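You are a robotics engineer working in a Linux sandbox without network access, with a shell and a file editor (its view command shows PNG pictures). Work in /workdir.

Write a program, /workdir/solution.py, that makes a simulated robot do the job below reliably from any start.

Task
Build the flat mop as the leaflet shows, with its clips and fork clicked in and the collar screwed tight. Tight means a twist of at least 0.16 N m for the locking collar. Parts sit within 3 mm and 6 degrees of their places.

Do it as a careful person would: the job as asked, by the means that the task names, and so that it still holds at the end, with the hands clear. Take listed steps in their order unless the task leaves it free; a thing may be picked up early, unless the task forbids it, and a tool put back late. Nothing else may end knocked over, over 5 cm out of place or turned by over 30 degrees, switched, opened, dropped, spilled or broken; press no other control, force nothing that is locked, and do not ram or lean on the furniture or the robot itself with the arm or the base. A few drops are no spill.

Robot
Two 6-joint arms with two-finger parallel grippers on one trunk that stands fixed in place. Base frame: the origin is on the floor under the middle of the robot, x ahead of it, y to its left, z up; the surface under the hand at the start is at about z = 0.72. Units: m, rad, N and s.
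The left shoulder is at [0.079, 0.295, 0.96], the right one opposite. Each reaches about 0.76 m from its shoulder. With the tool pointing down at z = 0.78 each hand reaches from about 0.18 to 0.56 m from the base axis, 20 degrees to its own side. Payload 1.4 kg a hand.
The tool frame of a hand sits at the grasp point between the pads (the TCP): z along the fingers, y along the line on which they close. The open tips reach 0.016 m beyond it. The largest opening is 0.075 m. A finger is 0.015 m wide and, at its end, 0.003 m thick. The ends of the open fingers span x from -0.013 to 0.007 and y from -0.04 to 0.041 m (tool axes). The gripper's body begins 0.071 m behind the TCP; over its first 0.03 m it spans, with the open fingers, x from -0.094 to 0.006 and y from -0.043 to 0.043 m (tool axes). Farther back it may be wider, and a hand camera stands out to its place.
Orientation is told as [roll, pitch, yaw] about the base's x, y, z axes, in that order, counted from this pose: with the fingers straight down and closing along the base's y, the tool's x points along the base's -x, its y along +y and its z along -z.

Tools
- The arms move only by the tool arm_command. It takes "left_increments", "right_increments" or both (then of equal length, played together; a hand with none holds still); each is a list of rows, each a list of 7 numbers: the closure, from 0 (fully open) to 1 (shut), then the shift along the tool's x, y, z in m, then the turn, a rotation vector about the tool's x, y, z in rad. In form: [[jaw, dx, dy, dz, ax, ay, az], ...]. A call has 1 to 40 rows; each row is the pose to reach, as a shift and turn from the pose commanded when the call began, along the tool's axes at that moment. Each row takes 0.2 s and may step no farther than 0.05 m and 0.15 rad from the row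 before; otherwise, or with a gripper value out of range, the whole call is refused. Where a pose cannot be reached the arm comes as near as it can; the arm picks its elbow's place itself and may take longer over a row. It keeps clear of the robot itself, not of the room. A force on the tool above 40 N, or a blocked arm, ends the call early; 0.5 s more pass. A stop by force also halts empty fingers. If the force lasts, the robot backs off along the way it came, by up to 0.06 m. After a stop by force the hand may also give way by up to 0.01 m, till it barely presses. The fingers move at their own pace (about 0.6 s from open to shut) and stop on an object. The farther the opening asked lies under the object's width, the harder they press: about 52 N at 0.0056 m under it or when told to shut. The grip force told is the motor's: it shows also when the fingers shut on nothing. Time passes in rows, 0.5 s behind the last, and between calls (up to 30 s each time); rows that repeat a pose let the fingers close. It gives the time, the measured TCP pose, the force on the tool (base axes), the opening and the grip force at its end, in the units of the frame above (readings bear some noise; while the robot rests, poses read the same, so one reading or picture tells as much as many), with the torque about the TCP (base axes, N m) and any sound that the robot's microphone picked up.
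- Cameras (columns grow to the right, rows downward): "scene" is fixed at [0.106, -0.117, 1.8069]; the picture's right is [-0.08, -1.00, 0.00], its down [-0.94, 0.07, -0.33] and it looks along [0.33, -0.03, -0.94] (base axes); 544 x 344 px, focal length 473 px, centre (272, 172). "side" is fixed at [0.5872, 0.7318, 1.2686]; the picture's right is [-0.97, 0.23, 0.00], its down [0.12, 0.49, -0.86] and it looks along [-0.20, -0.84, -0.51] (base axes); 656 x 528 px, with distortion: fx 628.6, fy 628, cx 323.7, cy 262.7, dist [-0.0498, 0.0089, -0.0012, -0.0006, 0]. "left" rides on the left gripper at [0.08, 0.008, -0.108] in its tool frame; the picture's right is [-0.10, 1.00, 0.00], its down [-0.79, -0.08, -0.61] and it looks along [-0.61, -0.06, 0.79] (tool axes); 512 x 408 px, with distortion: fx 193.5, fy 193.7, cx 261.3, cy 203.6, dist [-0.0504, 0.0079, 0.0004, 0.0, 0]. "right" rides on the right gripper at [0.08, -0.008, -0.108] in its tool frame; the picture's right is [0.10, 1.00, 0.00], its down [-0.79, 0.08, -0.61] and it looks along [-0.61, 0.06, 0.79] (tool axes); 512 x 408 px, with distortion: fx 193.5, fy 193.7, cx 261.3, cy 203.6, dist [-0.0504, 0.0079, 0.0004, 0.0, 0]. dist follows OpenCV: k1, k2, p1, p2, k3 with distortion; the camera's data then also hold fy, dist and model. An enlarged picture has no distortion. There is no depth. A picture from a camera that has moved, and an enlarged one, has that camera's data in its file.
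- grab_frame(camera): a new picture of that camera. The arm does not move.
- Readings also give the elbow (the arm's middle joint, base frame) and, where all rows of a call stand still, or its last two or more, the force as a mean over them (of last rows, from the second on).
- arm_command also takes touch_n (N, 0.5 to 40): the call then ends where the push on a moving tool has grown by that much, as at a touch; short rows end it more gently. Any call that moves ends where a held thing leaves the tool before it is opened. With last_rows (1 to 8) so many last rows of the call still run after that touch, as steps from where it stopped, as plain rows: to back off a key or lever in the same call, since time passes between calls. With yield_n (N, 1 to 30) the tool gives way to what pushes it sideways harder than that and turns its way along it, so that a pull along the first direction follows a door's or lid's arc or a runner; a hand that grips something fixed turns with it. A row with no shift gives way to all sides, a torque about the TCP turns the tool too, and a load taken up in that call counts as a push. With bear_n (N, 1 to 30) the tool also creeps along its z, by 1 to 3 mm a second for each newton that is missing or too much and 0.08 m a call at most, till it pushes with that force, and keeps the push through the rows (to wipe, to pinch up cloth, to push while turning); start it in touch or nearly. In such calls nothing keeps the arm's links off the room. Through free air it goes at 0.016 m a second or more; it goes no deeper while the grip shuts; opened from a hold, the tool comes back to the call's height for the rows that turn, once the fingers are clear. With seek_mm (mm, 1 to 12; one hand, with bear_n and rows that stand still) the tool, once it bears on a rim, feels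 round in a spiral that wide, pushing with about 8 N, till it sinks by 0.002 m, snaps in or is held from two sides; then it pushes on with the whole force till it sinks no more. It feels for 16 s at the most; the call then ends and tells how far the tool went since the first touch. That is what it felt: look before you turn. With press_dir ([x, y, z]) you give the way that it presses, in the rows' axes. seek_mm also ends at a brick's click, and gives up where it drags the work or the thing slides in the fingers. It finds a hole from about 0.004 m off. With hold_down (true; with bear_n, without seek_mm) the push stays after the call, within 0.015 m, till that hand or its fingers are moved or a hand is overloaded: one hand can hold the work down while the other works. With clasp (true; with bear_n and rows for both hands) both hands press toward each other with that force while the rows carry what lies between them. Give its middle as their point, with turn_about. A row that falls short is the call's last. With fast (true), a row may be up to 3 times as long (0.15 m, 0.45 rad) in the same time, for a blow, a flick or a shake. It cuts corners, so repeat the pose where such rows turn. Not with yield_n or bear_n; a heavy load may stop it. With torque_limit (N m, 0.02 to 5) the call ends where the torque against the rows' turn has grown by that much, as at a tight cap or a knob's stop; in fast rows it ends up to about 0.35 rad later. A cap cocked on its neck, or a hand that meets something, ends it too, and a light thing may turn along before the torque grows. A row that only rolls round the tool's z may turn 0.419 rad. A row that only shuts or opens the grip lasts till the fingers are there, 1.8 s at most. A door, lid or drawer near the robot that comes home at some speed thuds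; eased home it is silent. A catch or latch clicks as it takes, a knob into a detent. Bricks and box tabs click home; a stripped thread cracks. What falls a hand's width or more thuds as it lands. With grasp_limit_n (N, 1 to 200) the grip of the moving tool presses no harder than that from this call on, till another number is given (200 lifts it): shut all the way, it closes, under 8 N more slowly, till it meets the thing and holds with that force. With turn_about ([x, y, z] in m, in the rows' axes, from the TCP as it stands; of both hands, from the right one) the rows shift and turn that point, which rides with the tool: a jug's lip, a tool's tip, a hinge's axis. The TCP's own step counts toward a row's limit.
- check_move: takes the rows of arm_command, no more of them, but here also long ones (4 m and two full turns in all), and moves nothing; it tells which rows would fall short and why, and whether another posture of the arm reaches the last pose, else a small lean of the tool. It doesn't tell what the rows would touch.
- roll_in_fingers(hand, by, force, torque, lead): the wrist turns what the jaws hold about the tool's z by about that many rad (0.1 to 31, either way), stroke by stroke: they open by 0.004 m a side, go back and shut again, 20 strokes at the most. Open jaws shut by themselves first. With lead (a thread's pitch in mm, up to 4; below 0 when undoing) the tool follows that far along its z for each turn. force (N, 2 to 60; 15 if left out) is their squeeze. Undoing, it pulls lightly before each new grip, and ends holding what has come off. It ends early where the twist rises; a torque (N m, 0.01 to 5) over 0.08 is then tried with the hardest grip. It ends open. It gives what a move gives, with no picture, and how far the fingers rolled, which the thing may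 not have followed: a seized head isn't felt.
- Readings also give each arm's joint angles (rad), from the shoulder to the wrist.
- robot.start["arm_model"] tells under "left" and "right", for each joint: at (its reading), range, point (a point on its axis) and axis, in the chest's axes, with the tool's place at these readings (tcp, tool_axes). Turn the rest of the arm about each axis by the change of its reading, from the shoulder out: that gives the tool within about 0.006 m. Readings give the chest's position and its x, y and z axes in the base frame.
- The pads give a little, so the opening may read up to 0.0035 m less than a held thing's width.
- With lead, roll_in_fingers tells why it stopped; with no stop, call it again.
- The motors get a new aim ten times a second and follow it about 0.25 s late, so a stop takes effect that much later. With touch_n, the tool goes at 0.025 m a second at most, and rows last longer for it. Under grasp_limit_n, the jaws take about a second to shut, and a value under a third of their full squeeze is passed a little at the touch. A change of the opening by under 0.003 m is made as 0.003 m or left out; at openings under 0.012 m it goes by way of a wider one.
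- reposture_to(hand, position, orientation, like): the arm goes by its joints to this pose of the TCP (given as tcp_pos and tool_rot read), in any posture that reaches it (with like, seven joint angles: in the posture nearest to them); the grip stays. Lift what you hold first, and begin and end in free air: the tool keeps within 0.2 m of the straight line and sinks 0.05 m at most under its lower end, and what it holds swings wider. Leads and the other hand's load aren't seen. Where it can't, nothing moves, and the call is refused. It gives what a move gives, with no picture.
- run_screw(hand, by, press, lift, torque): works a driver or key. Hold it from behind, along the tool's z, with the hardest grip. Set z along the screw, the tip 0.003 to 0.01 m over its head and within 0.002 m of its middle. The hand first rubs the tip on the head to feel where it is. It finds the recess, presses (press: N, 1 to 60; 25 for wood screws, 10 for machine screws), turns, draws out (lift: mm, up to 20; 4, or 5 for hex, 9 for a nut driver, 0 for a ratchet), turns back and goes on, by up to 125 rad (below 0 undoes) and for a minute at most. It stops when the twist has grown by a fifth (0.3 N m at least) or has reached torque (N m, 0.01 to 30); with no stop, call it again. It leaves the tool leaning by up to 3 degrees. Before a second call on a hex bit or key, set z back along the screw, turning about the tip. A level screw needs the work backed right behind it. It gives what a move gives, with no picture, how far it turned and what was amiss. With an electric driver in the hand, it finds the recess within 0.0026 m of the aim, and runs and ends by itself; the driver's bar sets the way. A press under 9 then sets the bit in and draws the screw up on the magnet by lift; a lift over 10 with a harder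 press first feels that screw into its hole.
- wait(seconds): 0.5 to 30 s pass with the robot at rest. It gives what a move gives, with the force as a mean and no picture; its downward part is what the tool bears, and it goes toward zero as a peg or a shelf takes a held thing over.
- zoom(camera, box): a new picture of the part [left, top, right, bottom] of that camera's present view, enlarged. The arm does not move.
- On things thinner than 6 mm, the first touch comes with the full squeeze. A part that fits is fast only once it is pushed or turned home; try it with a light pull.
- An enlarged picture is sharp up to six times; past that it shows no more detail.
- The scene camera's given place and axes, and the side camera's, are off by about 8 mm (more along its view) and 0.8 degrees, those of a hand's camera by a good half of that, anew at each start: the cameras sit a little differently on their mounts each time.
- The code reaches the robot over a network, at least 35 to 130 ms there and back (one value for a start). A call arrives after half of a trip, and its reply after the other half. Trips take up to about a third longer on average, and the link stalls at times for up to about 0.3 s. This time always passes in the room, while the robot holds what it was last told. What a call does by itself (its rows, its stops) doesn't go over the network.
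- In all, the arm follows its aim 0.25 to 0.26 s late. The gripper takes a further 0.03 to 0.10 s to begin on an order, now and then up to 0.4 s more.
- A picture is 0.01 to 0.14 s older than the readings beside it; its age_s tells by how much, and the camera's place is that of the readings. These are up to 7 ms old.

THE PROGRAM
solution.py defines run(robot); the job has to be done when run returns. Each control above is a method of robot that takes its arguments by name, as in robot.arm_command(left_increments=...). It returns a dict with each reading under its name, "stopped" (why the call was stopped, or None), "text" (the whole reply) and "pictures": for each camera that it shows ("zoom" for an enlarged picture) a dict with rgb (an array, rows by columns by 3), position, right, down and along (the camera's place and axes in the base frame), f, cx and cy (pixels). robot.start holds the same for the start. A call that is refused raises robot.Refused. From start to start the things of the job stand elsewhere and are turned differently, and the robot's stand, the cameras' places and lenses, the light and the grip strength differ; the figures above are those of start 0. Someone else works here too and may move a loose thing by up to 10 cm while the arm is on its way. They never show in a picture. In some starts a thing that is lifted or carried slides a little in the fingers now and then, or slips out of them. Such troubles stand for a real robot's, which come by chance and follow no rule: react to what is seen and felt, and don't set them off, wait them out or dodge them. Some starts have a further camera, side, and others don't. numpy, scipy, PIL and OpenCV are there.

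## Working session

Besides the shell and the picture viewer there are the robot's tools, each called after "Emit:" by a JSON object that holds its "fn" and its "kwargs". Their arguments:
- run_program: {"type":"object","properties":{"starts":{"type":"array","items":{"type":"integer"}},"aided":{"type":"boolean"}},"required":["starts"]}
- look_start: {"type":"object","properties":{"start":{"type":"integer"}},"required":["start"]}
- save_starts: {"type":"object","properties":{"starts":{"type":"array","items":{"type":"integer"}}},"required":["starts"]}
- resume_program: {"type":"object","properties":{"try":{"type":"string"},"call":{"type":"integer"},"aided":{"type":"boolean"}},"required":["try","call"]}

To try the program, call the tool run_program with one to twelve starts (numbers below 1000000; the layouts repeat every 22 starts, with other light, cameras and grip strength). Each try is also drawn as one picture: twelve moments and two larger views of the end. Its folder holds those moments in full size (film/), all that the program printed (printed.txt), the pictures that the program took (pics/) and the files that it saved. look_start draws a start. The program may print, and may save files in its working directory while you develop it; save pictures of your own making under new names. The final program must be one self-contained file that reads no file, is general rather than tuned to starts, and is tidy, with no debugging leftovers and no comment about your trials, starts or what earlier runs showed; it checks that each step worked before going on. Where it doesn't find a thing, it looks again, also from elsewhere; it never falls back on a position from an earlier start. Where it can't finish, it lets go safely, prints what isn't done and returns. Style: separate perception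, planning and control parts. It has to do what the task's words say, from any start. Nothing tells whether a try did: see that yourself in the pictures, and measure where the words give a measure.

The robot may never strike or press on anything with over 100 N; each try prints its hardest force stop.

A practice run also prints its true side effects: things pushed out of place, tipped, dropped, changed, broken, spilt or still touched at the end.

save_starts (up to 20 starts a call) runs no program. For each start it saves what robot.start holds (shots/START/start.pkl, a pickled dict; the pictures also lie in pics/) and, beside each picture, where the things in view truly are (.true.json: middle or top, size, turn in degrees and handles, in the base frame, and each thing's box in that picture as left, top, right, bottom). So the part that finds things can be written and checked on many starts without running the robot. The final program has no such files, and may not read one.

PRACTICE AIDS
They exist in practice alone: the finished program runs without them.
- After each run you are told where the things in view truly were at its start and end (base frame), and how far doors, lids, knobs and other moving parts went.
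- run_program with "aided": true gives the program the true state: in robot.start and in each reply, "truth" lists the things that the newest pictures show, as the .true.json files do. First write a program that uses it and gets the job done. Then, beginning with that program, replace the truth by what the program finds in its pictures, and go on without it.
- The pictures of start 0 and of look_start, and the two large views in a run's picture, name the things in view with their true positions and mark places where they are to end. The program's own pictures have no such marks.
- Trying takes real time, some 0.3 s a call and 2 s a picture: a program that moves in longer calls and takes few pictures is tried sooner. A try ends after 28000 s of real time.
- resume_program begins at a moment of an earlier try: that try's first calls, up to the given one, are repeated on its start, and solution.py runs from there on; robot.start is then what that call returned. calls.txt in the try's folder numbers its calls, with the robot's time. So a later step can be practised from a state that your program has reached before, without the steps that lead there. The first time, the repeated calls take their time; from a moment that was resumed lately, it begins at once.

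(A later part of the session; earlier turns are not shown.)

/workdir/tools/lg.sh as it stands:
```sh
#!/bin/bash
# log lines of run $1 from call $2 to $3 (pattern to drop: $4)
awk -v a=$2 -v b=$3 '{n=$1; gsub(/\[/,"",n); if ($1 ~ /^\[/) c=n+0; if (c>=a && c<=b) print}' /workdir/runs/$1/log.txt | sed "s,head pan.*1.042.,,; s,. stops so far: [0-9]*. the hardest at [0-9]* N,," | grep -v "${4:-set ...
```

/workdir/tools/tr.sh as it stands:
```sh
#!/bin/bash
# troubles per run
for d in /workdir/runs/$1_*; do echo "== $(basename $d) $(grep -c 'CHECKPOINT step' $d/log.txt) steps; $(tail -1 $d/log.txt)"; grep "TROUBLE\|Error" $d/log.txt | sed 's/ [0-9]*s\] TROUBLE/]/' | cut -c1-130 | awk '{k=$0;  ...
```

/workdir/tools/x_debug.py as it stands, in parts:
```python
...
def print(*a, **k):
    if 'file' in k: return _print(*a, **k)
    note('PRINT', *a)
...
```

Emit:
{"fn": "run_program", "kwargs": {"starts": [95,92], "aided": true}}

```text
start 95: the program ran to its end; ended at 1543 s after 938 calls; force stops 0; side effects: none; picture: runs/066_start95/film.png
truly, at the start (base frame, m): mop plate middle [0.409, -0.045, 0.729], turned 0.0 degrees; handle socket middle [0.421, -0.249, 0.759], turned -46.0 degrees; pivot pin middle [0.436, -0.326, 0.728], turned 151.0 degrees; handle tube middle [0.575, -0.222, 0.834], turned -80.0 degrees; cloth clip middle [0.392, 0.312, 0.73], turned 156.0 degrees; cloth clip middle [0.629, 0.001, 0.73], turned 110.0 degrees; cloth clip middle [0.495, 0.203, 0.73], turned -143.0 degrees; cloth clip middle [0.546, 0.108, 0.73], turned 71.0 degrees; swivel fork middle [0.356, 0.185, 0.736], turned 109.0 degrees; locking collar middle [0.477, -0.187, 0.733], turned 83.0 degrees; handle stand middle [0.575, -0.222, 0.745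], turned -80.0 degrees
truly, at the end (base frame, m): mop plate middle [0.41, -0.042, 0.729], turned 0.0 degrees; handle socket middle [0.41, -0.042, 0.783], turned -180.0 degrees; pivot pin middle [0.422, -0.042, 0.762], turned 0.0 degrees; handle tube middle [0.41, -0.042, 0.888], turned -44.0 degrees; cloth clip middle [0.505, -0.066, 0.739], turned 126.0 degrees; cloth clip middle [0.315, -0.065, 0.739], turned 166.0 degrees; cloth clip middle [0.505, -0.02, 0.739], turned -23.0 degrees; cloth clip middle [0.315, -0.019, 0.739], turned -132.0 degrees; swivel fork middle [0.41, -0.042, 0.751], turned 0.0 degrees; locking collar middle [0.41, -0.042, 0.817], turned -39.0 degrees; brown card box right lid wing middle [0.482, 0.521, 0.721], turned to 0.0 degrees (shut 90.0, open 0.0)
truly, parts that move: brown card box right lid wing turns from 90 (shut) to 0 (open) degrees: 0 at the start, 0 to 0 on the way, 0 at the end; brown card box lid flap turns from 90 (shut) to 0 (open) degrees: 0 at the start, 0 to 0 on the way, 0 at the end; brown card box lid turns from 90 (shut) to 0 (open) degrees: 0 at the start, 0 to 0 on the way, 0 at the end; brown card box left lid wing turns from 90 (shut) to 0 (open) degrees: 0 at the start, 0 to 0 on the way, 0 at the end; brown card box right back ear turns from 90 (shut) to 0 (open) degrees: 0 at the start, 0 to 0 on the way, 0 at the end; brown card box back wall turns from 90 (shut) to 0 (open) degrees: -0 at the start, -0 to -0 on the way, -0 at the end

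start 92: the program ran to its end; ended at 1662 s after 1015 calls; force stops 0; side effects: none; picture: runs/066_start92/film.png
truly, at the start (base frame, m): mop plate middle [0.327, -0.039, 0.729], turned 84.0 degrees; handle socket middle [0.417, -0.226, 0.759], turned -175.0 degrees; pivot pin middle [0.534, -0.099, 0.728], turned -76.0 degrees; handle tube middle [0.57, -0.392, 0.834], turned -75.0 degrees; cloth clip middle [0.567, -0.214, 0.73], turned -41.0 degrees; cloth clip middle [0.364, 0.199, 0.73], turned 118.0 degrees; cloth clip middle [0.68, 0.001, 0.73], turned -25.0 degrees; cloth clip middle [0.599, -0.056, 0.73], turned 176.0 degrees; swivel fork middle [0.487, -0.194, 0.736], turned 62.0 degrees; locking collar middle [0.575, -0.298, 0.733], turned -55.0 degrees; handle stand middle [0.57, -0.392, 0.745], turned -75.0 degrees; brown card box lid flap middle [0.533, 0.275, 0.721], turned to 0.0 degrees (shut 90.0, open 0.0); leaflet middle [0.735, -0.418, 0.853], turned -88.0 degrees; brown card box right lid wing middle [0.432, 0.371, 0.721], turned to 0.0 degrees (shut 90.0, open 0.0)
truly, at the end (base frame, m): mop plate middle [0.321, -0.031, 0.729], turned 82.0 degrees; handle socket middle [0.321, -0.031, 0.783], turned 79.0 degrees; pivot pin middle [0.323, -0.02, 0.762], turned 82.0 degrees; handle tube middle [0.321, -0.031, 0.888], turned 117.0 degrees; cloth clip middle [0.33, -0.128, 0.739], turned 169.0 degrees; cloth clip middle [0.357, 0.06, 0.739], turned 48.0 degrees; cloth clip middle [0.285, -0.122, 0.739], turned 47.0 degrees; cloth clip middle [0.312, 0.066, 0.739], turned 13.0 degrees; swivel fork middle [0.321, -0.031, 0.751], turned 82.0 degrees; locking collar middle [0.321, -0.031, 0.817], turned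 -40.0 degrees; brown card box right lid wing middle [0.432, 0.371, 0.721], turned to 0.0 degrees (shut 90.0, open 0.0); brown card box right back ear middle [0.422, 0.478, 0.721], turned to 0.0 degrees (shut 90.0, open 0.0); brown card box right side middle [0.422, 0.587, 0.721], turned to 0.0 degrees (shut 90.0, open 0.0); brown card box lid middle [0.533, 0.374, 0.721], turned to 0.0 degrees (shut 90.0, open 0.0); brown card box lid flap middle [0.533, 0.275, 0.721], turned to 0.0 degrees (shut 90.0, open 0.0); handle stand middle [0.57, -0.393, 0.745], turned -75.0 degrees
truly, parts that move: brown card box lid flap turns from 90 (shut) to 0 (open) degrees: 0 at the start, 0 to 0 on the way, 0 at the end; brown card box right lid wing turns from 90 (shut) to 0 (open) degrees: 0 at the start, 0 to 0 on the way, 0 at the end; brown card box right back ear turns from 90 (shut) to 0 (open) degrees: 0 at the start, 0 to 0 on the way, 0 at the end; brown card box lid turns from 90 (shut) to 0 (open) degrees: 0 at the start, 0 to 0 on the way, 0 at the end; brown card box right side turns from 90 (shut) to 0 (open) degrees: 0 at the start, 0 to 0 on the way, 0 at the end; brown card box back wall turns from 90 (shut) to 0 (open) degrees: -0 at the start, -0 to -0 on the way, -0 at the end; brown card box left lid wing turns from 90 (shut) to 0 (open) degrees: 0 at the start, 0 to 0 on the way, 0 at the end
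```

```bash
cd /workdir && tools/tr.sh 066; grep -h VERDICT runs/066*/log.txt | cut -c1-330; cat src/i_worker.py
```

```text
== 066_start92 9 steps; [1014 87s] END

== 066_start95 10 steps; [937 89s] END
[373] the pin has slid too far in the fingers 
[1014 87s] VERDICT so [ 0  0 54] y-3 t0 | pi [11  0 33] y0 t3 | tu [  0   0 159] y0 t0 | cl [-95 -22  10] y0 t0 | cl [ 95 -23  10] y0 t0 | cl [-95  23  10] y0 t0 | cl [95 22 10] y0 t0 | fo [ 0  0 22] y0 t0 | co [ 0  0 88] y0 t0 latched True
[937 89s] VERDICT so [ 0  0 54] y0 t0 | pi [12  0 33] y0 t3 | tu [  0   0 159] y0 t0 | cl [ 95 -24  10] y0 t0 | cl [-95 -23  10] y0 t0 | cl [95 22 10] y0 t0 | cl [-95  23  10] y0 t0 | fo [ 0  0 22] y0 t0 | co [ 0  0 88] y0 t0 latched True
# =============================================================================
# Control: looking around, taking and putting down
# =============================================================================

class Worker:
    """Moves the arms among the things on the table and keeps the world up to date."""

    def __init__(self, robot):
        self.link, calibration = Link(robot), Calibration()
        self.arms = {hand: Arm(self.link, hand, calibration) for hand in HANDS}
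        self.cameras, self.world = Cameras(self.link, self.arms), World(calibration)
        self.load = None
        self.unknown, self.mistaken = [], []
        self.looked_from = {hand: [parked(hand)] for hand in HANDS}

    def space(self, hand):
        solids = self.world.obstacles() + self.unknown
        return Space(hand, self.world.calibration, solids, self.arms[other_hand(hand)].joints)

    def cargo(self, hand):
        return self.load.cloud if self.load and self.load.hand == hand else None

    def travel(self, hand, joints):
        arm, space = self.arms[hand], self.space(hand)
        for margin in mm(22, 13, 7):
            route = space.route(arm.joints, joints, arm.width, self.cargo(hand), margin)
            if route is not None:
                return arm.travel(route)
        raise Trouble(f"the {hand} arm finds no free way")

    def park(self, *hands):
        for hand in hands:
            if joint_distance(self.arms[hand].joints, parked(hand)) > 0.03:
                self.travel(hand, parked(hand))

    @contextmanager
    def overlooking(self, hand):
        """Turns a parked hand's camera to the middle of the table for a while."""
        self.travel(hand, parked(hand, 0.3))
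        yield
        self.park(hand)

    def go(self, hand, tool):
        self.park(other_hand(hand))
        self.travel(hand, inverse(hand, tool)[0])

    def free_hands(self, point):
        """The hands that hold nothing, the one nearer to a point first."""
        hands = [hand for hand in HANDS if self.cargo(hand) is None]
        return sorted(hands, key=lambda hand: np.linalg.norm(point - ARM_BASE[hand]))

    def look_at(self, target, distances, hands=None, across=0 * Z):
        """Brings a hand's camera to a target, from a posture unlike the last ones; gives the hand."""
        for direction, hand in itertools.product((across, 0 * Z), hands or self.free_hands(target)):
            self.park(other_hand(hand))
            choices = viewpoints(self.space(hand), target, distances, self.arms[hand].width, direction)
            if choices:
                earlier = self.looked_from[hand]
                earlier.append(max(choices, key=lambda q: min(np.linalg.norm(q - other) for other in earlier[-4:])))
                self.travel(hand, earlier[-1])
                return hand
        raise Trouble("no hand gets a view of the place")

    @contextmanager
    def keeping_high(self):
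        """Keeps the arms above the parts, while it is not known where they lie."""
        self.unknown = [box((0.15, -1, 0), (1, 1, TABLE_Z + 0.085))]
        if self.world.stand:
            self.unknown.append(drum(((0.04, 0), (0.04, 0.23)), self.world.stand.pose, 12))
        try:
            yield
        finally:
            self.unknown = []

    def spot_plate(self):
        """Finds the plate with the scene camera, or else with a hand's; gives that camera's name and the pose seen."""
        for name in ("scene", *self.free_hands(self.world.plate[:3, 3])):
            with self.overlooking(name) if name in HANDS else nullcontext(), suppress(Trouble):
                seen = find_plate(self.cameras, self.world, name)
                self.world.calibration.loosen_plate(0.02, seen)
                return name, seen
        raise Trouble("the plate is not in sight")

    def wake(self):
        """Parks the arms over whatever lies below them, and fits the cameras and the arms to the scene."""
        world, cameras = self.world, self.cameras
        for hand, arm in self.arms.items():
            self.unknown = [box((0.3, -1, 0), (1, 1, min(arm.tool[2, 3] - 0.03, 0.99)))]
            world.wall = min(-0.62, arm.tool[1, 3] - 0.1)
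            if arm.width < WIDEST - 2 * MM:
                arm.open_to(WIDEST)
            self.park(hand)
        (finder, seen), mounted = self.spot_plate(), {}
        for hand in HANDS:
            with self.overlooking(hand), suppress(Trouble):
                cameras.balance(hand)
                mounted[hand] = cameras.fit_mount(hand)
                sight_plate(cameras, world, hand, 0.05)
        cameras.align(finder, seen, world.plate)
        views = cameras.tiles("scene") + [cameras.look("right")]
        world.leaflet = find_leaflet([cameras.look("scene"), views[-1]], world.plate)
        world.stand = next(iter(search(STAND, views, world.built_things(), 1, doubt=6)), None)
        world.wall = right_edge(bare_table(views))
        with self.keeping_high():
            for hand, count in itertools.product(HANDS[::-1], range(4)):
                with suppress(Trouble):
                    self.look_at(world.plate[:3, 3], (0.25, 0.3, 0.36, 0.43, 0.5), [hand])
                    mounted[hand] = mounted[hand] or cameras.fit_mount(hand)
                    sight_plate(cameras, world, hand, 0.03 if count < 2 else 0.012)
            self.park(*HANDS)

    def outlooks(self):
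        """Sets of views of the table: from the scene camera first, then from the hands at more and more places."""
        cameras = self.cameras
        views = cameras.tiles("scene")
        self.world.bare = bare_table(views + [cameras.look("right")])
        yield views
        for hand in HANDS[::-1]:
            with self.overlooking(hand):
                views = cameras.tiles(hand)
            yield views
        for y, x in itertools.product((-0.42, -0.12, 0.18), (0.35, 0.6)):
            with suppress(Trouble):
                with self.keeping_high():
                    hand = self.look_at(np.array([x, y, TABLE_Z]), (0.3, 0.36, 0.43, 0.5))
                yield [cameras.look(hand, table_patch((x - 0.16, x + 0.16), (y - 0.18, y + 0.18)))]

    def relocate_plate(self):
        """Finds the plate anew, wherever it may have got to."""
        finder, seen = self.spot_plate()
        for hand in self.free_hands(seen[:3, 3]):
            with self.overlooking(hand), suppress(Trouble):
                sight_plate(self.cameras, self.world, hand, 0.03)
                break
        self.cameras.align(finder, seen, self.world.plate)

    def survey(self, kinds, fallen=False):
        """Finds the plate, the stand and the loose parts of these kinds, which may have fallen."""
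        world = self.world
        self.park(*HANDS)
        world.loose = []
        self.relocate_plate()
        found = {kind: [] for kind in (STAND, TUBE, CLIP, COLLAR, PIN, FORK, SOCKET) if kind in kinds or kind is STAND}
        for views in self.outlooks():
            known = world.built_things() + [world.leaflet] * bool(world.leaflet)
            for kind in found:
                count = max(kinds.count(kind), 1)
                if kind is TUBE and found[STAND]:
                    found[TUBE] = find_tube(views, found[STAND][0], known, found[TUBE], self.mistaken)
                elif sum(thing.score > GOOD for thing in found[kind]) < count:
                    found[kind] = search(kind, views, known, count, fallen and kind is not STAND,
                                         found=found[kind], mistaken=self.mistaken)
                known += [thing for thing in found[kind][:count] if thing.score > FAINT]
            world.stand = next((thing for thing in known if thing.kind is STAND), world.stand)
            world.loose = [thing for thing in known if thing.kind in kinds and thing in found[thing.kind]]
            if found[STAND] and sum(thing.score > GOOD for thing in world.loose) == len(kinds):
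                break
        if not world.stand:
            raise Trouble("the stand is not in sight")
        world.wall = min([world.wall] + [thing.hull.low[1] - 0.04 for thing in world.fixtures() + world.loose
                                         if thing.score > GOOD and thing.kind is not LEAFLET])

    def examine(self, thing, across=0 * Z):
        """Measures a loose thing's pose from nearby; gives the view."""
        hand = self.look_at(thing.middle, (0.17, 0.21, 0.26, 0.32, 0.4), across=across)
        return self.measure(thing, hand, 0.025)

    def orient(self, socket):
        """Finds which way an upright socket's cross hole runs, which shows only from the side."""
        evidence, blockers = 0.0, self.world.blockers(socket)
        for _ in range(5):
            view = self.examine(socket, across=Z)
            evidence += hole_shown(socket.pose, view, blockers) - hole_shown(socket.pose @ QUARTER_TURN, view, blockers)
            note("HOLE", evidence, np.abs(unit(apply(inv(socket.pose), view.eye))))
            if abs(evidence) > 1.2:
                break
        if evidence < 0:
            socket.pose = socket.pose @ QUARTER_TURN

    def measure(self, thing, hand, radius):
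        try:
            seen, view = sight_thing(self.cameras, self.world, hand, thing, radius)
        except Trouble:
            self.mistaken.append(thing)
            raise
        thing.pose = thing.kind.twin_near(seen, thing.pose)
        return view

    def grip(self, visit, thing):
        """Grips a part as a visit says, after a close look at it; tells whether it lay as the visit supposed."""
        arm, planned = self.arms[visit.hand], thing.pose
        self.park(other_hand(arm.hand))
        arm.open_to(visit.grasp.width + FINGER_GAP)
        hover = visit.tool @ shift(-STAND_OFF * Z)
        self.go(arm.hand, hover)
        approach = Approach(arm, hover, hover[:3, 2])
        approach.settle(hover)
        self.measure(thing, arm.hand, 0.02)
        tool = thing.pose @ inv(planned) @ visit.tool
        change = gap(visit.tool, tool)
        if np.linalg.norm(change[:3]) > 10 * MM or np.linalg.norm(change[3:]) > 6 * DEG:
            return False
        approach.settle(tool @ shift(-STAND_OFF * Z), 1 * MM)
        with arm.way_back(visit.grasp.width + FINGER_GAP):
            for back, allowed in mm((30, 9), (10, 7), (0, 5.5)):
                arm.slide(tool @ shift(-back * Z), 0.006)
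                miss = (inv(tool) @ arm.tool)[:3, 3] + back * Z
                note("pick miss", miss * 1000)
                if np.linalg.norm(miss - max(miss[2], 0) / 2 * Z) > allowed:
                    raise Trouble(f"the fingers met something on the way to the {thing.kind.name}")
            off = gap(shift(PADS), inv(arm.tool) @ tool @ shift(PADS)) * (1, 0, 1, 0, 1, 0)
            arm.open_to(0)
            if abs(arm.width + 1.5 * MM - visit.grasp.width) > 5 * MM:
                raise Trouble(f"the fingers missed the {thing.kind.name}")
        self.world.loose.remove(thing)
        in_hand = nudge(shift(PADS), off) @ shift(-PADS) @ inv(visit.grasp.tool)
        self.load = Load(arm.hand, thing.kind, visit.grasp.width, thing.pose, in_hand, in_hand)
        return True

    def pick(self, visit, thing):
        if self.grip(visit, thing):
            arm = self.arms[visit.hand]
            arm.slide(shift(visit.station.out) @ arm.tool, 0.008)
            self.check_load()
        return self.load is not None

    def holds(self):
        return self.load is not None and abs(self.arms[self.load.hand].width + 1.5 * MM - self.load.width) < 8 * MM

    def check_load(self, also=()):
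        """Measures how the part sits in the fingers; gives the view, which also holds the further points."""
        load, arm = self.load, self.arms[self.load.hand]
        if not self.holds():
            raise Trouble(f"the {load.kind.name} has slipped out of the fingers")
        corners = apply(arm.tool @ load.pose, load.kind.hull.corners)
        view = self.cameras.look(load.hand, around([*corners, *also], 0.012))
        self.load = sight_load(view, arm.tool, load, self.world.blockers())
        return view

    def check_room(self, planned, tool):
        """Makes sure that the hand can still take the load, which may have slid since the plan, to a tool's pose."""
        load = self.load
        swung = np.linalg.norm(gap(planned.pose, load.pose)[3:]) > 25 * DEG
        if swung or load.gripped is not planned.gripped and not self.space(load.hand).admits(tool, load.width):
            raise Trouble(f"the {load.kind.name} has slid too far in the fingers")

    def let_go(self):
        """Opens the fingers and draws them back."""
        load, self.load = self.load, None
        arm = self.arms[load.hand]
        arm.open_to(load.width + FINGER_GAP * 0.8)
        arm.slide(arm.tool @ shift(-STAND_OFF * Z), 0.008)

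    def put_down(self, visit):
        """Sets the held part down at a station on the way, and looks where it has come to lie."""
        arm, planned = self.arms[visit.hand], self.load
        self.go(arm.hand, shift(visit.station.out) @ visit.tool)
        with suppress(Trouble):
            self.check_load()
        tool = visit.pose @ inv(self.load.pose)
        self.check_room(planned, tool)
        Approach(arm, tool, -Z).settle(shift(0.01 * Z) @ tool, 2 * MM)
        arm.slide(shift(-3 * MM * Z) @ tool, 0.002)
        note("down", gap(tool, arm.tool)[:3] * 1000, arm.push)
        arm.relax()
        thing = Thing(self.load.kind, self.load.kind.twin_near(visit.station.pose, visit.pose))
        self.let_go()
        self.world.loose.append(thing)
        self.measure(thing, arm.hand, 0.01)
```

```bash
cd /workdir && ls runs/065_start95/pics | wc -l; ls runs/065_start95/pics | sed -n '1,10p'; wc -l runs/065_start95/calls.txt; sed -n '1,8p' runs/065_start95/calls.txt | cut -c1-220
```

```text
552
000_left.json
000_left.png
000_right.json
000_right.png
000_scene.json
000_scene.png
000_side.json
000_side.png
004_zoom.json
004_zoom.png
1121 runs/065_start95/calls.txt
1 3.0 s arm_command
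2 6.0 s arm_command
3 6.1 s zoom
4 6.2 s zoom
5 8.9 s arm_command
6 9.0 s zoom
7 9.1 s zoom
8 9.3 s zoom
```

```bash
cd /workdir && awk '$1>=400 && $1<=720 && $4!="arm_command" {printf "%s:%s:%s ", $1,$2,substr($4,1,4)}' runs/065_start95/calls.txt | fold -w 200; echo; tools/lg.sh 066_start95 355 400 "settle" 220
```

```text
400:686.3:zoom 401:686.4:zoom 402:686.7:zoom 403:686.8:zoom 404:686.9:zoom 406:692.1:zoom 407:692.4:zoom 410:702.0:zoom 416:711.9:zoom 420:717.7:zoom 427:728.2:zoom 430:734.2:zoom 431:734.3:zoom 438:7
50.5:zoom 439:750.6:zoom 443:758.7:zoom 444:759.3:zoom 450:772.4:zoom 452:776.9:zoom 453:777.0:zoom 455:780.0:zoom 457:782.7:zoom 458:782.8:zoom 459:782.9:zoom 460:783.0:zoom 461:783.1:zoom 462:783.2:
zoom 463:783.2:zoom 465:788.7:zoom 466:789.0:zoom 470:799.8:zoom 472:804.3:zoom 473:804.4:zoom 475:807.4:zoom 477:810.2:zoom 478:810.3:zoom 479:810.4:zoom 480:810.5:zoom 481:810.5:zoom 482:810.6:zoom 
483:810.7:zoom 485:815.6:zoom 491:825.5:zoom 493:830.3:zoom 496:838.4:zoom 501:850.4:zoom 509:863.3:zoom 512:867.3:zoom 513:867.5:zoom 520:881.0:zoom 521:881.2:zoom 528:892.6:zoom 529:892.9:zoom 533:9
01.3:zoom 540:911.7:zoom 543:920.2:zoom 544:920.4:zoom 547:926.1:zoom 548:926.7:zoom 550:928.3:zoom 552:930.0:zoom 554:931.8:zoom 556:933.7:zoom 558:935.4:zoom 560:937.0:zoom 562:938.7:zoom 564:940.4:
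zoom 566:942.1:zoom 568:943.8:zoom 570:945.5:zoom 572:947.2:zoom 574:949.0:zoom 576:950.7:zoom 578:952.5:zoom 584:962.1:zoom 585:962.4:zoom 586:962.8:zoom 587:963.1:zoom 592:974.7:zoom 599:986.2:zoom 
602:992.2:zoom 603:992.4:zoom 610:1006.0:zoom 611:1006.1:zoom 618:1019.5:zoom 619:1019.6:zoom 626:1033.1:zoom 627:1033.3:zoom 633:1044.5:zoom 634:1044.7:zoom 641:1056.8:zoom 642:1057.2:zoom 645:1063.9
:zoom 649:1076.1:zoom 657:1089.1:zoom 659:1095.9:zoom 667:1109.8:zoom 672:1123.4:zoom 679:1134.6:zoom 681:1141.2:zoom 687:1151.2:zoom 691:1158.2:zoom 700:1173.4:zoom 705:1189.4:zoom 706:1190.0:zoom 71
0:1196.7:zoom 712:1199.1:zoom 714:1200.9:zoom 716:1202.3:zoom 
[355] lead [-3.28 4.09 3.65 -1.74 -3.96 -5.07] run [1. -1. -1. 1. 1. 1.] q [0.33 0.52 1.91 0.73 0.25 1.34] [-1.83 -0.35 -1.5]
[356] pick miss [1.18 -0.7 -2.13]
[357] pick miss [-0.57 1.12 1.57]
[358] pick miss [0.24 -0.56 0.34]
[359] cmd right 1 {} F [0.2 0.8 0.9] T [0. 0.01 0.01] w 15.2 | 
[361] slid? 0.805 0.808 [0.13 0.07 0.46] -1.451
[361] load 0.88 0.86 n109 [0.79 0.01 -0.31 -0.05 -0.25 0.13] err [2. -0.1 0.8] true [0.375, -0.181, 0.753] yaw -60.0 tilt 1
[361] plan r14 at [0.44 -0.04 0.77] spare 74
[361] CHECKPOINT holding
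[363] lead [3.25 -12.56 7.93 -3.35 1.85 2.42] run [-1. 1. -1. 1. -1. -1.] q [0.52 1.13 0.9 0.95 0.13 0.47] [0.05 1.67 4.15]
[364] slid? 0.910 0.921 [-0.87 0.4 1.96] 1.107
[364] load 0.97 0.90 n45 [-0.04 0.24 0.73 -0.13 0.13 -0.08] err [1.9 2.5 1.1] true [0.475, -0.049, 0.756] yaw 0.0 tilt 0
[365] plate 0.92 0.96 n277 err [1.4 1.7 -0.2] true [0.408, -0.044, 0.729] yaw 0.0 tilt 0 yaw 0.6
[365] fused [-0.03 -0.07 0.] [-0.05 0.02 0.01] of [-0.01 -1.15 0.21]
[365] line 0 [-7.12 4.51 -4.09] [0.5 -1.04 0.31]
[371] lead [5.47 -1.04 -12.91 6.13 5.9 4.31] run [-1. 1. -1. 1. -1. -1.] q [0.53 1.09 0.98 0.9 0.13 0.48] [2.04 3.1 4.57]
[372] slid? 0.227 0.227 [0.46 0. 0.36] 0.004
[372] slid? 0.227 0.471 [-0.09 -0.06 -1.59] 18.097
[372] slid? 0.227 0.373 [-0.07 -0. 3.81] -72.314
[372] load 0.71 0.95 n17 [-0.09 -0.06 -1.59 -0.06 18.1 0.01] err [0.9 2.1 10.6] true [0.468, -0.045, 0.761] yaw 0.0 tilt 1
[373] plate 0.91 0.91 n259 err [1.2 1. 0.2] true [0.408, -0.044, 0.729] yaw 0.0 tilt 0 yaw 0.8
[373] fused [-0.01 -0.01 -0.01] [-0.01 0.01 -0.05] of [0.15 -0.54 -0.18]
[373] line 1 [-1.14 0.38 20.05] [0.3 -17.7 0.24]
[373] PRINT Trouble: the pin has slid too far in the fingers.
[373] TROUBLE the pin has slid too far in the fingers 
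[373] CHECKPOINT trouble
[376] plate 0.72 0.97 n259 
[378] plate 0.82 0.89 n231 err [0.2 1.7 1.6] true [0.408, -0.044, 0.729] yaw 0.0 tilt 0 yaw 0.2
[378] fused [0.59 -0.88 -0.7] [-0.47 -0.15 0.1] of [0.68 -1.04 -1.25]
[386] search stand [0.82]
[386] search collar [0.68]
[386] found tube 0.650 [0.58 -0.22 0.84] err [3.8 3.7 1.2] true [0.575, -0.222, 0.834] yaw -80.0 tilt 0
[386] found collar 0.682 [0.48 -0.18 0.73] err [2.7 4.1 1.1] true [0.477, -0.187, 0.733] yaw 83.0 tilt 0
[386] found stand 0.823 [0.58 -0.22 0.75] err [1.5 2.6 1.2] true [0.575, -0.222, 0.745] yaw -80.0 tilt 0
[386] found leaflet 0.657 [0.83 -0.32 0.85] 
[386] wall -0.573
[388] plate 0.82 0.87 n207 err [0.8 -1.9 0.7] true [0.408, -0.044, 0.729] yaw 0.0 tilt 0 yaw 0.1
[388] fused [0.03 -0.1 -0.05] [-0.13 -0.08 0.08] of [0.04 0.03 -0.63]
[389] SEATED socket [-0.9 1.12 1.28 -0.06 -0.16 0.23] 0.817 err [0.9 -1. -0.1] true [0.408, -0.045, 0.783] yaw -180.0 tilt 0
[389] PRINT The socket is on.
[389] CHECKPOINT step 6
[389] plan r33,r15,r15 at [0.43 -0.29 0.74] spare 185
[392] slid? 0.516 0.648 [-1.49 0.5 7.95] -3.003
[392] load 0.57 0.83 n112 [2.22 -0.35 1.49 -0.71 -0.42 -0.9] err [-0.9 2.8 7.] true [0.424, -0.273, 0.739] yaw -61.0 tilt 18
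[393] lead [-3.32 4.36 3.1 -3.18 -2.83 0.41] run [1. -1. -1. 1. 1. 1.] q [0.17 0.66 1.97 0.37 0.54 1.15] [-1.46 -1.02 -2.21]
[394] down [2.83 0.02 8.72] [1.4 1. -9.]
[396] cmd right 1 {} F [-0.6 1.1 -0.3] T [-0.03 -0.01 0.04] w 32.0 | 
[398] thing 0.94 0.93 n134 pin err [2.1 -0.5 0.1] true [0.431, -0.274, 0.728] yaw -61.0 tilt 0 yaw 119.4
[398] plan r15,r15 at [0.44 -0.29 0.74] spare 149
[399] cmd right 1 {} F [-0.5 -0.4 -1.8] T [0.07 0.02 -0.03] w 36.0 | 
```

```bash
cd /workdir && grep -n "def sight_load" -A62 src/e_vision.py
```

```text
192:def sight_load(view, tool, load, blockers=()):
193-    """The load as a view shows it in the fingers, where it may have slid or, if nothing else fits, swung far."""
194-    pads, held = tool @ shift(PADS), shift(-PADS) @ load.gripped
195-    shape = load.kind.shape.moved(held)
196-    prior = belief(mm(1.5, 0.5, 1.5), 0.5 * DEG, tool[:3, :3])
197-    fit = kept = fit_edges(shape, tool @ load.pose @ inv(held), [view], prior, 2.5 * MM, blockers, pads)
198-    prior = belief(mm(3, 0.5, 3), np.array([0.7, 2, 0.7]) * DEG, tool[:3, :3])
199-    for swings, needed in (((0,), 0), (range(-42, 43, 6), 0), (range(-108, 109, 6), SURE)):
200-        swung = [pads @ turn(Y * a * DEG) for a in swings]
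201-        starts = match(shape, swung, disc(0.014, 2 * MM, tool[:3, 0], tool[:3, 2]), view, 2 * MM, blockers)
202-        slid = best_fit((fit_edges(shape, T, [view], prior, 3 * MM, blockers) for T in starts), kept)
203-        note("   slid?", kept.score, slid.score, gap(pads, slid.pose)[:3] @ tool[:3, :3] * 1000, gap(pads, slid.pose)[3:] @ tool[:3, 1] / DEG)
204-        agreeing = slid.support * slid.count / (fit.support * fit.count + 1e-9)
205-        better = slid.score > fit.score + 0.18 and agreeing > 1 or slid.score > fit.score and agreeing > 1.5
206-        if better and slid.score > needed:
207-            fit = slid
208-        if fit.score > 0.45 and fit.count > 25:
209-            break
210-    if fit.score < 0.25:
211-        raise Trouble(f"the {load.kind.name} is not seen in the fingers")
212-    seen = inv(tool) @ fit.pose @ held
213-    return replace(load, pose=seen, gripped=load.gripped if fit is kept else seen)
214-
215-
216-def sight_thing(cameras, world, hand, thing, radius):
217-    """The pose of a loose thing within the radius of its last place, and the hand's view that shows it.
218-
219-    The socket looks much the same after a quarter turn, and is taken to be turned as before.
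220-    """
221-    kind, blockers = thing.kind, world.blockers(thing)
222-    view = cameras.look(hand, around(thing.hull.corners, radius + 0.005))
223-    lean = 2 * DEG if kind is TUBE else 0.6 * DEG
224-    prior = belief((0.02, 0.02, 2.5 * MM), (lean, lean, 0.3))
225-    turns = (0,) if not kind.period and thing.pose[2, 2] > 0.9 else (-10, 0, 10)
226-    poses = [turn(Z * a * DEG, thing.middle) @ thing.pose for a in turns]
227-    fits = [fit_edges(kind.shape, T, [view], prior, 3 * MM, blockers)
228-            for T in match(kind.shape, poses, disc(radius, 2 * MM), view, 2 * MM, blockers, keep=2)]
229-    if kind is not TUBE and all(fit.score < 0.7 for fit in fits):
230-        fits.append(find_near(kind, rest_poses(kind, thing.middle), view, radius, 2, blockers))
231-    fit = best_fit(fits)
232-    if fit.score < 0.8 and floor_at([Thing(PLATE, world.plate)], thing.hull.corners[:, None] + ring(0.01, 0, 6)).any():
233-        leaning = find_leaning(kind, thing.pose, view, radius, blockers)
234-        fit = leaning if leaning.score > fit.score + 0.1 else fit
235-    if fit.score < LIKELY:
236-        raise Trouble(f"the {kind.name} is not where it was")
237-    if kind is SOCKET and abs(fit.pose[:3, 0] @ thing.pose[:3, 0]) < 0.7:
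238-        fit = fit_edges(kind.shape, fit.pose @ QUARTER_TURN, [view], prior, 2 * MM, blockers)
239-    return fit.pose, view
240-
241-
242-def sight_tube(view, foot, blockers):
243-    """The pose of the tube, which leans by its play over the pose of its foot."""
244-    fits = []
245-    for T in match(TUBE.shape, [foot], disc(0.02, 1.5 * MM), view, 1.5 * MM, blockers):
246-        T = pose(align(Z, apply(T, TUBE_LENGTH * Z) - foot[:3, 3]) @ foot[:3, :3], foot[:3, 3])
247-        fits.append(fit_edges(TUBE.shape, T, [view], belief(1.5 * MM, 4 * DEG), 2 * MM, blockers, foot))
248-    fit = best_fit(fits)
249-    if fit.score < LIKELY or angle(fit.pose[:3, 2], Z) > 5 * DEG:
250-        raise Trouble("the tube is not seen in the socket")
251-    return fit.pose
252-
253-
254-def sight_knob(view, place):
```

```bash
cd /workdir && ls runs/066_start95/pics | grep -E "^(36[0-9]|37[0-4])_.*png"; python - <<'E'
import cv2,glob,numpy as np
fs=[f for n in (361,364,372) for f in sorted(glob.glob(f'runs/066_start95/pics/{n}_*.png'))]
fs+=[f for n in (430,443,470) for f in sorted(glob.glob(f'runs/065_start95/pics/{n}_*.png'))]
print(fs)
ims=[cv2.resize(cv2.imread(f),(480,400)) for f in fs]
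while len(ims)%3: ims.append(ims[0]*0)
cv2.imwrite('view/a.png',np.vstack([np.hstack(ims[i:i+3]) for i in range(0,len(ims),3)]))
E
```

```text
360_zoom.png
368_zoom.png
369_zoom.png
373_zoom.png
['runs/065_start95/pics/430_zoom.png', 'runs/065_start95/pics/443_zoom.png']
```

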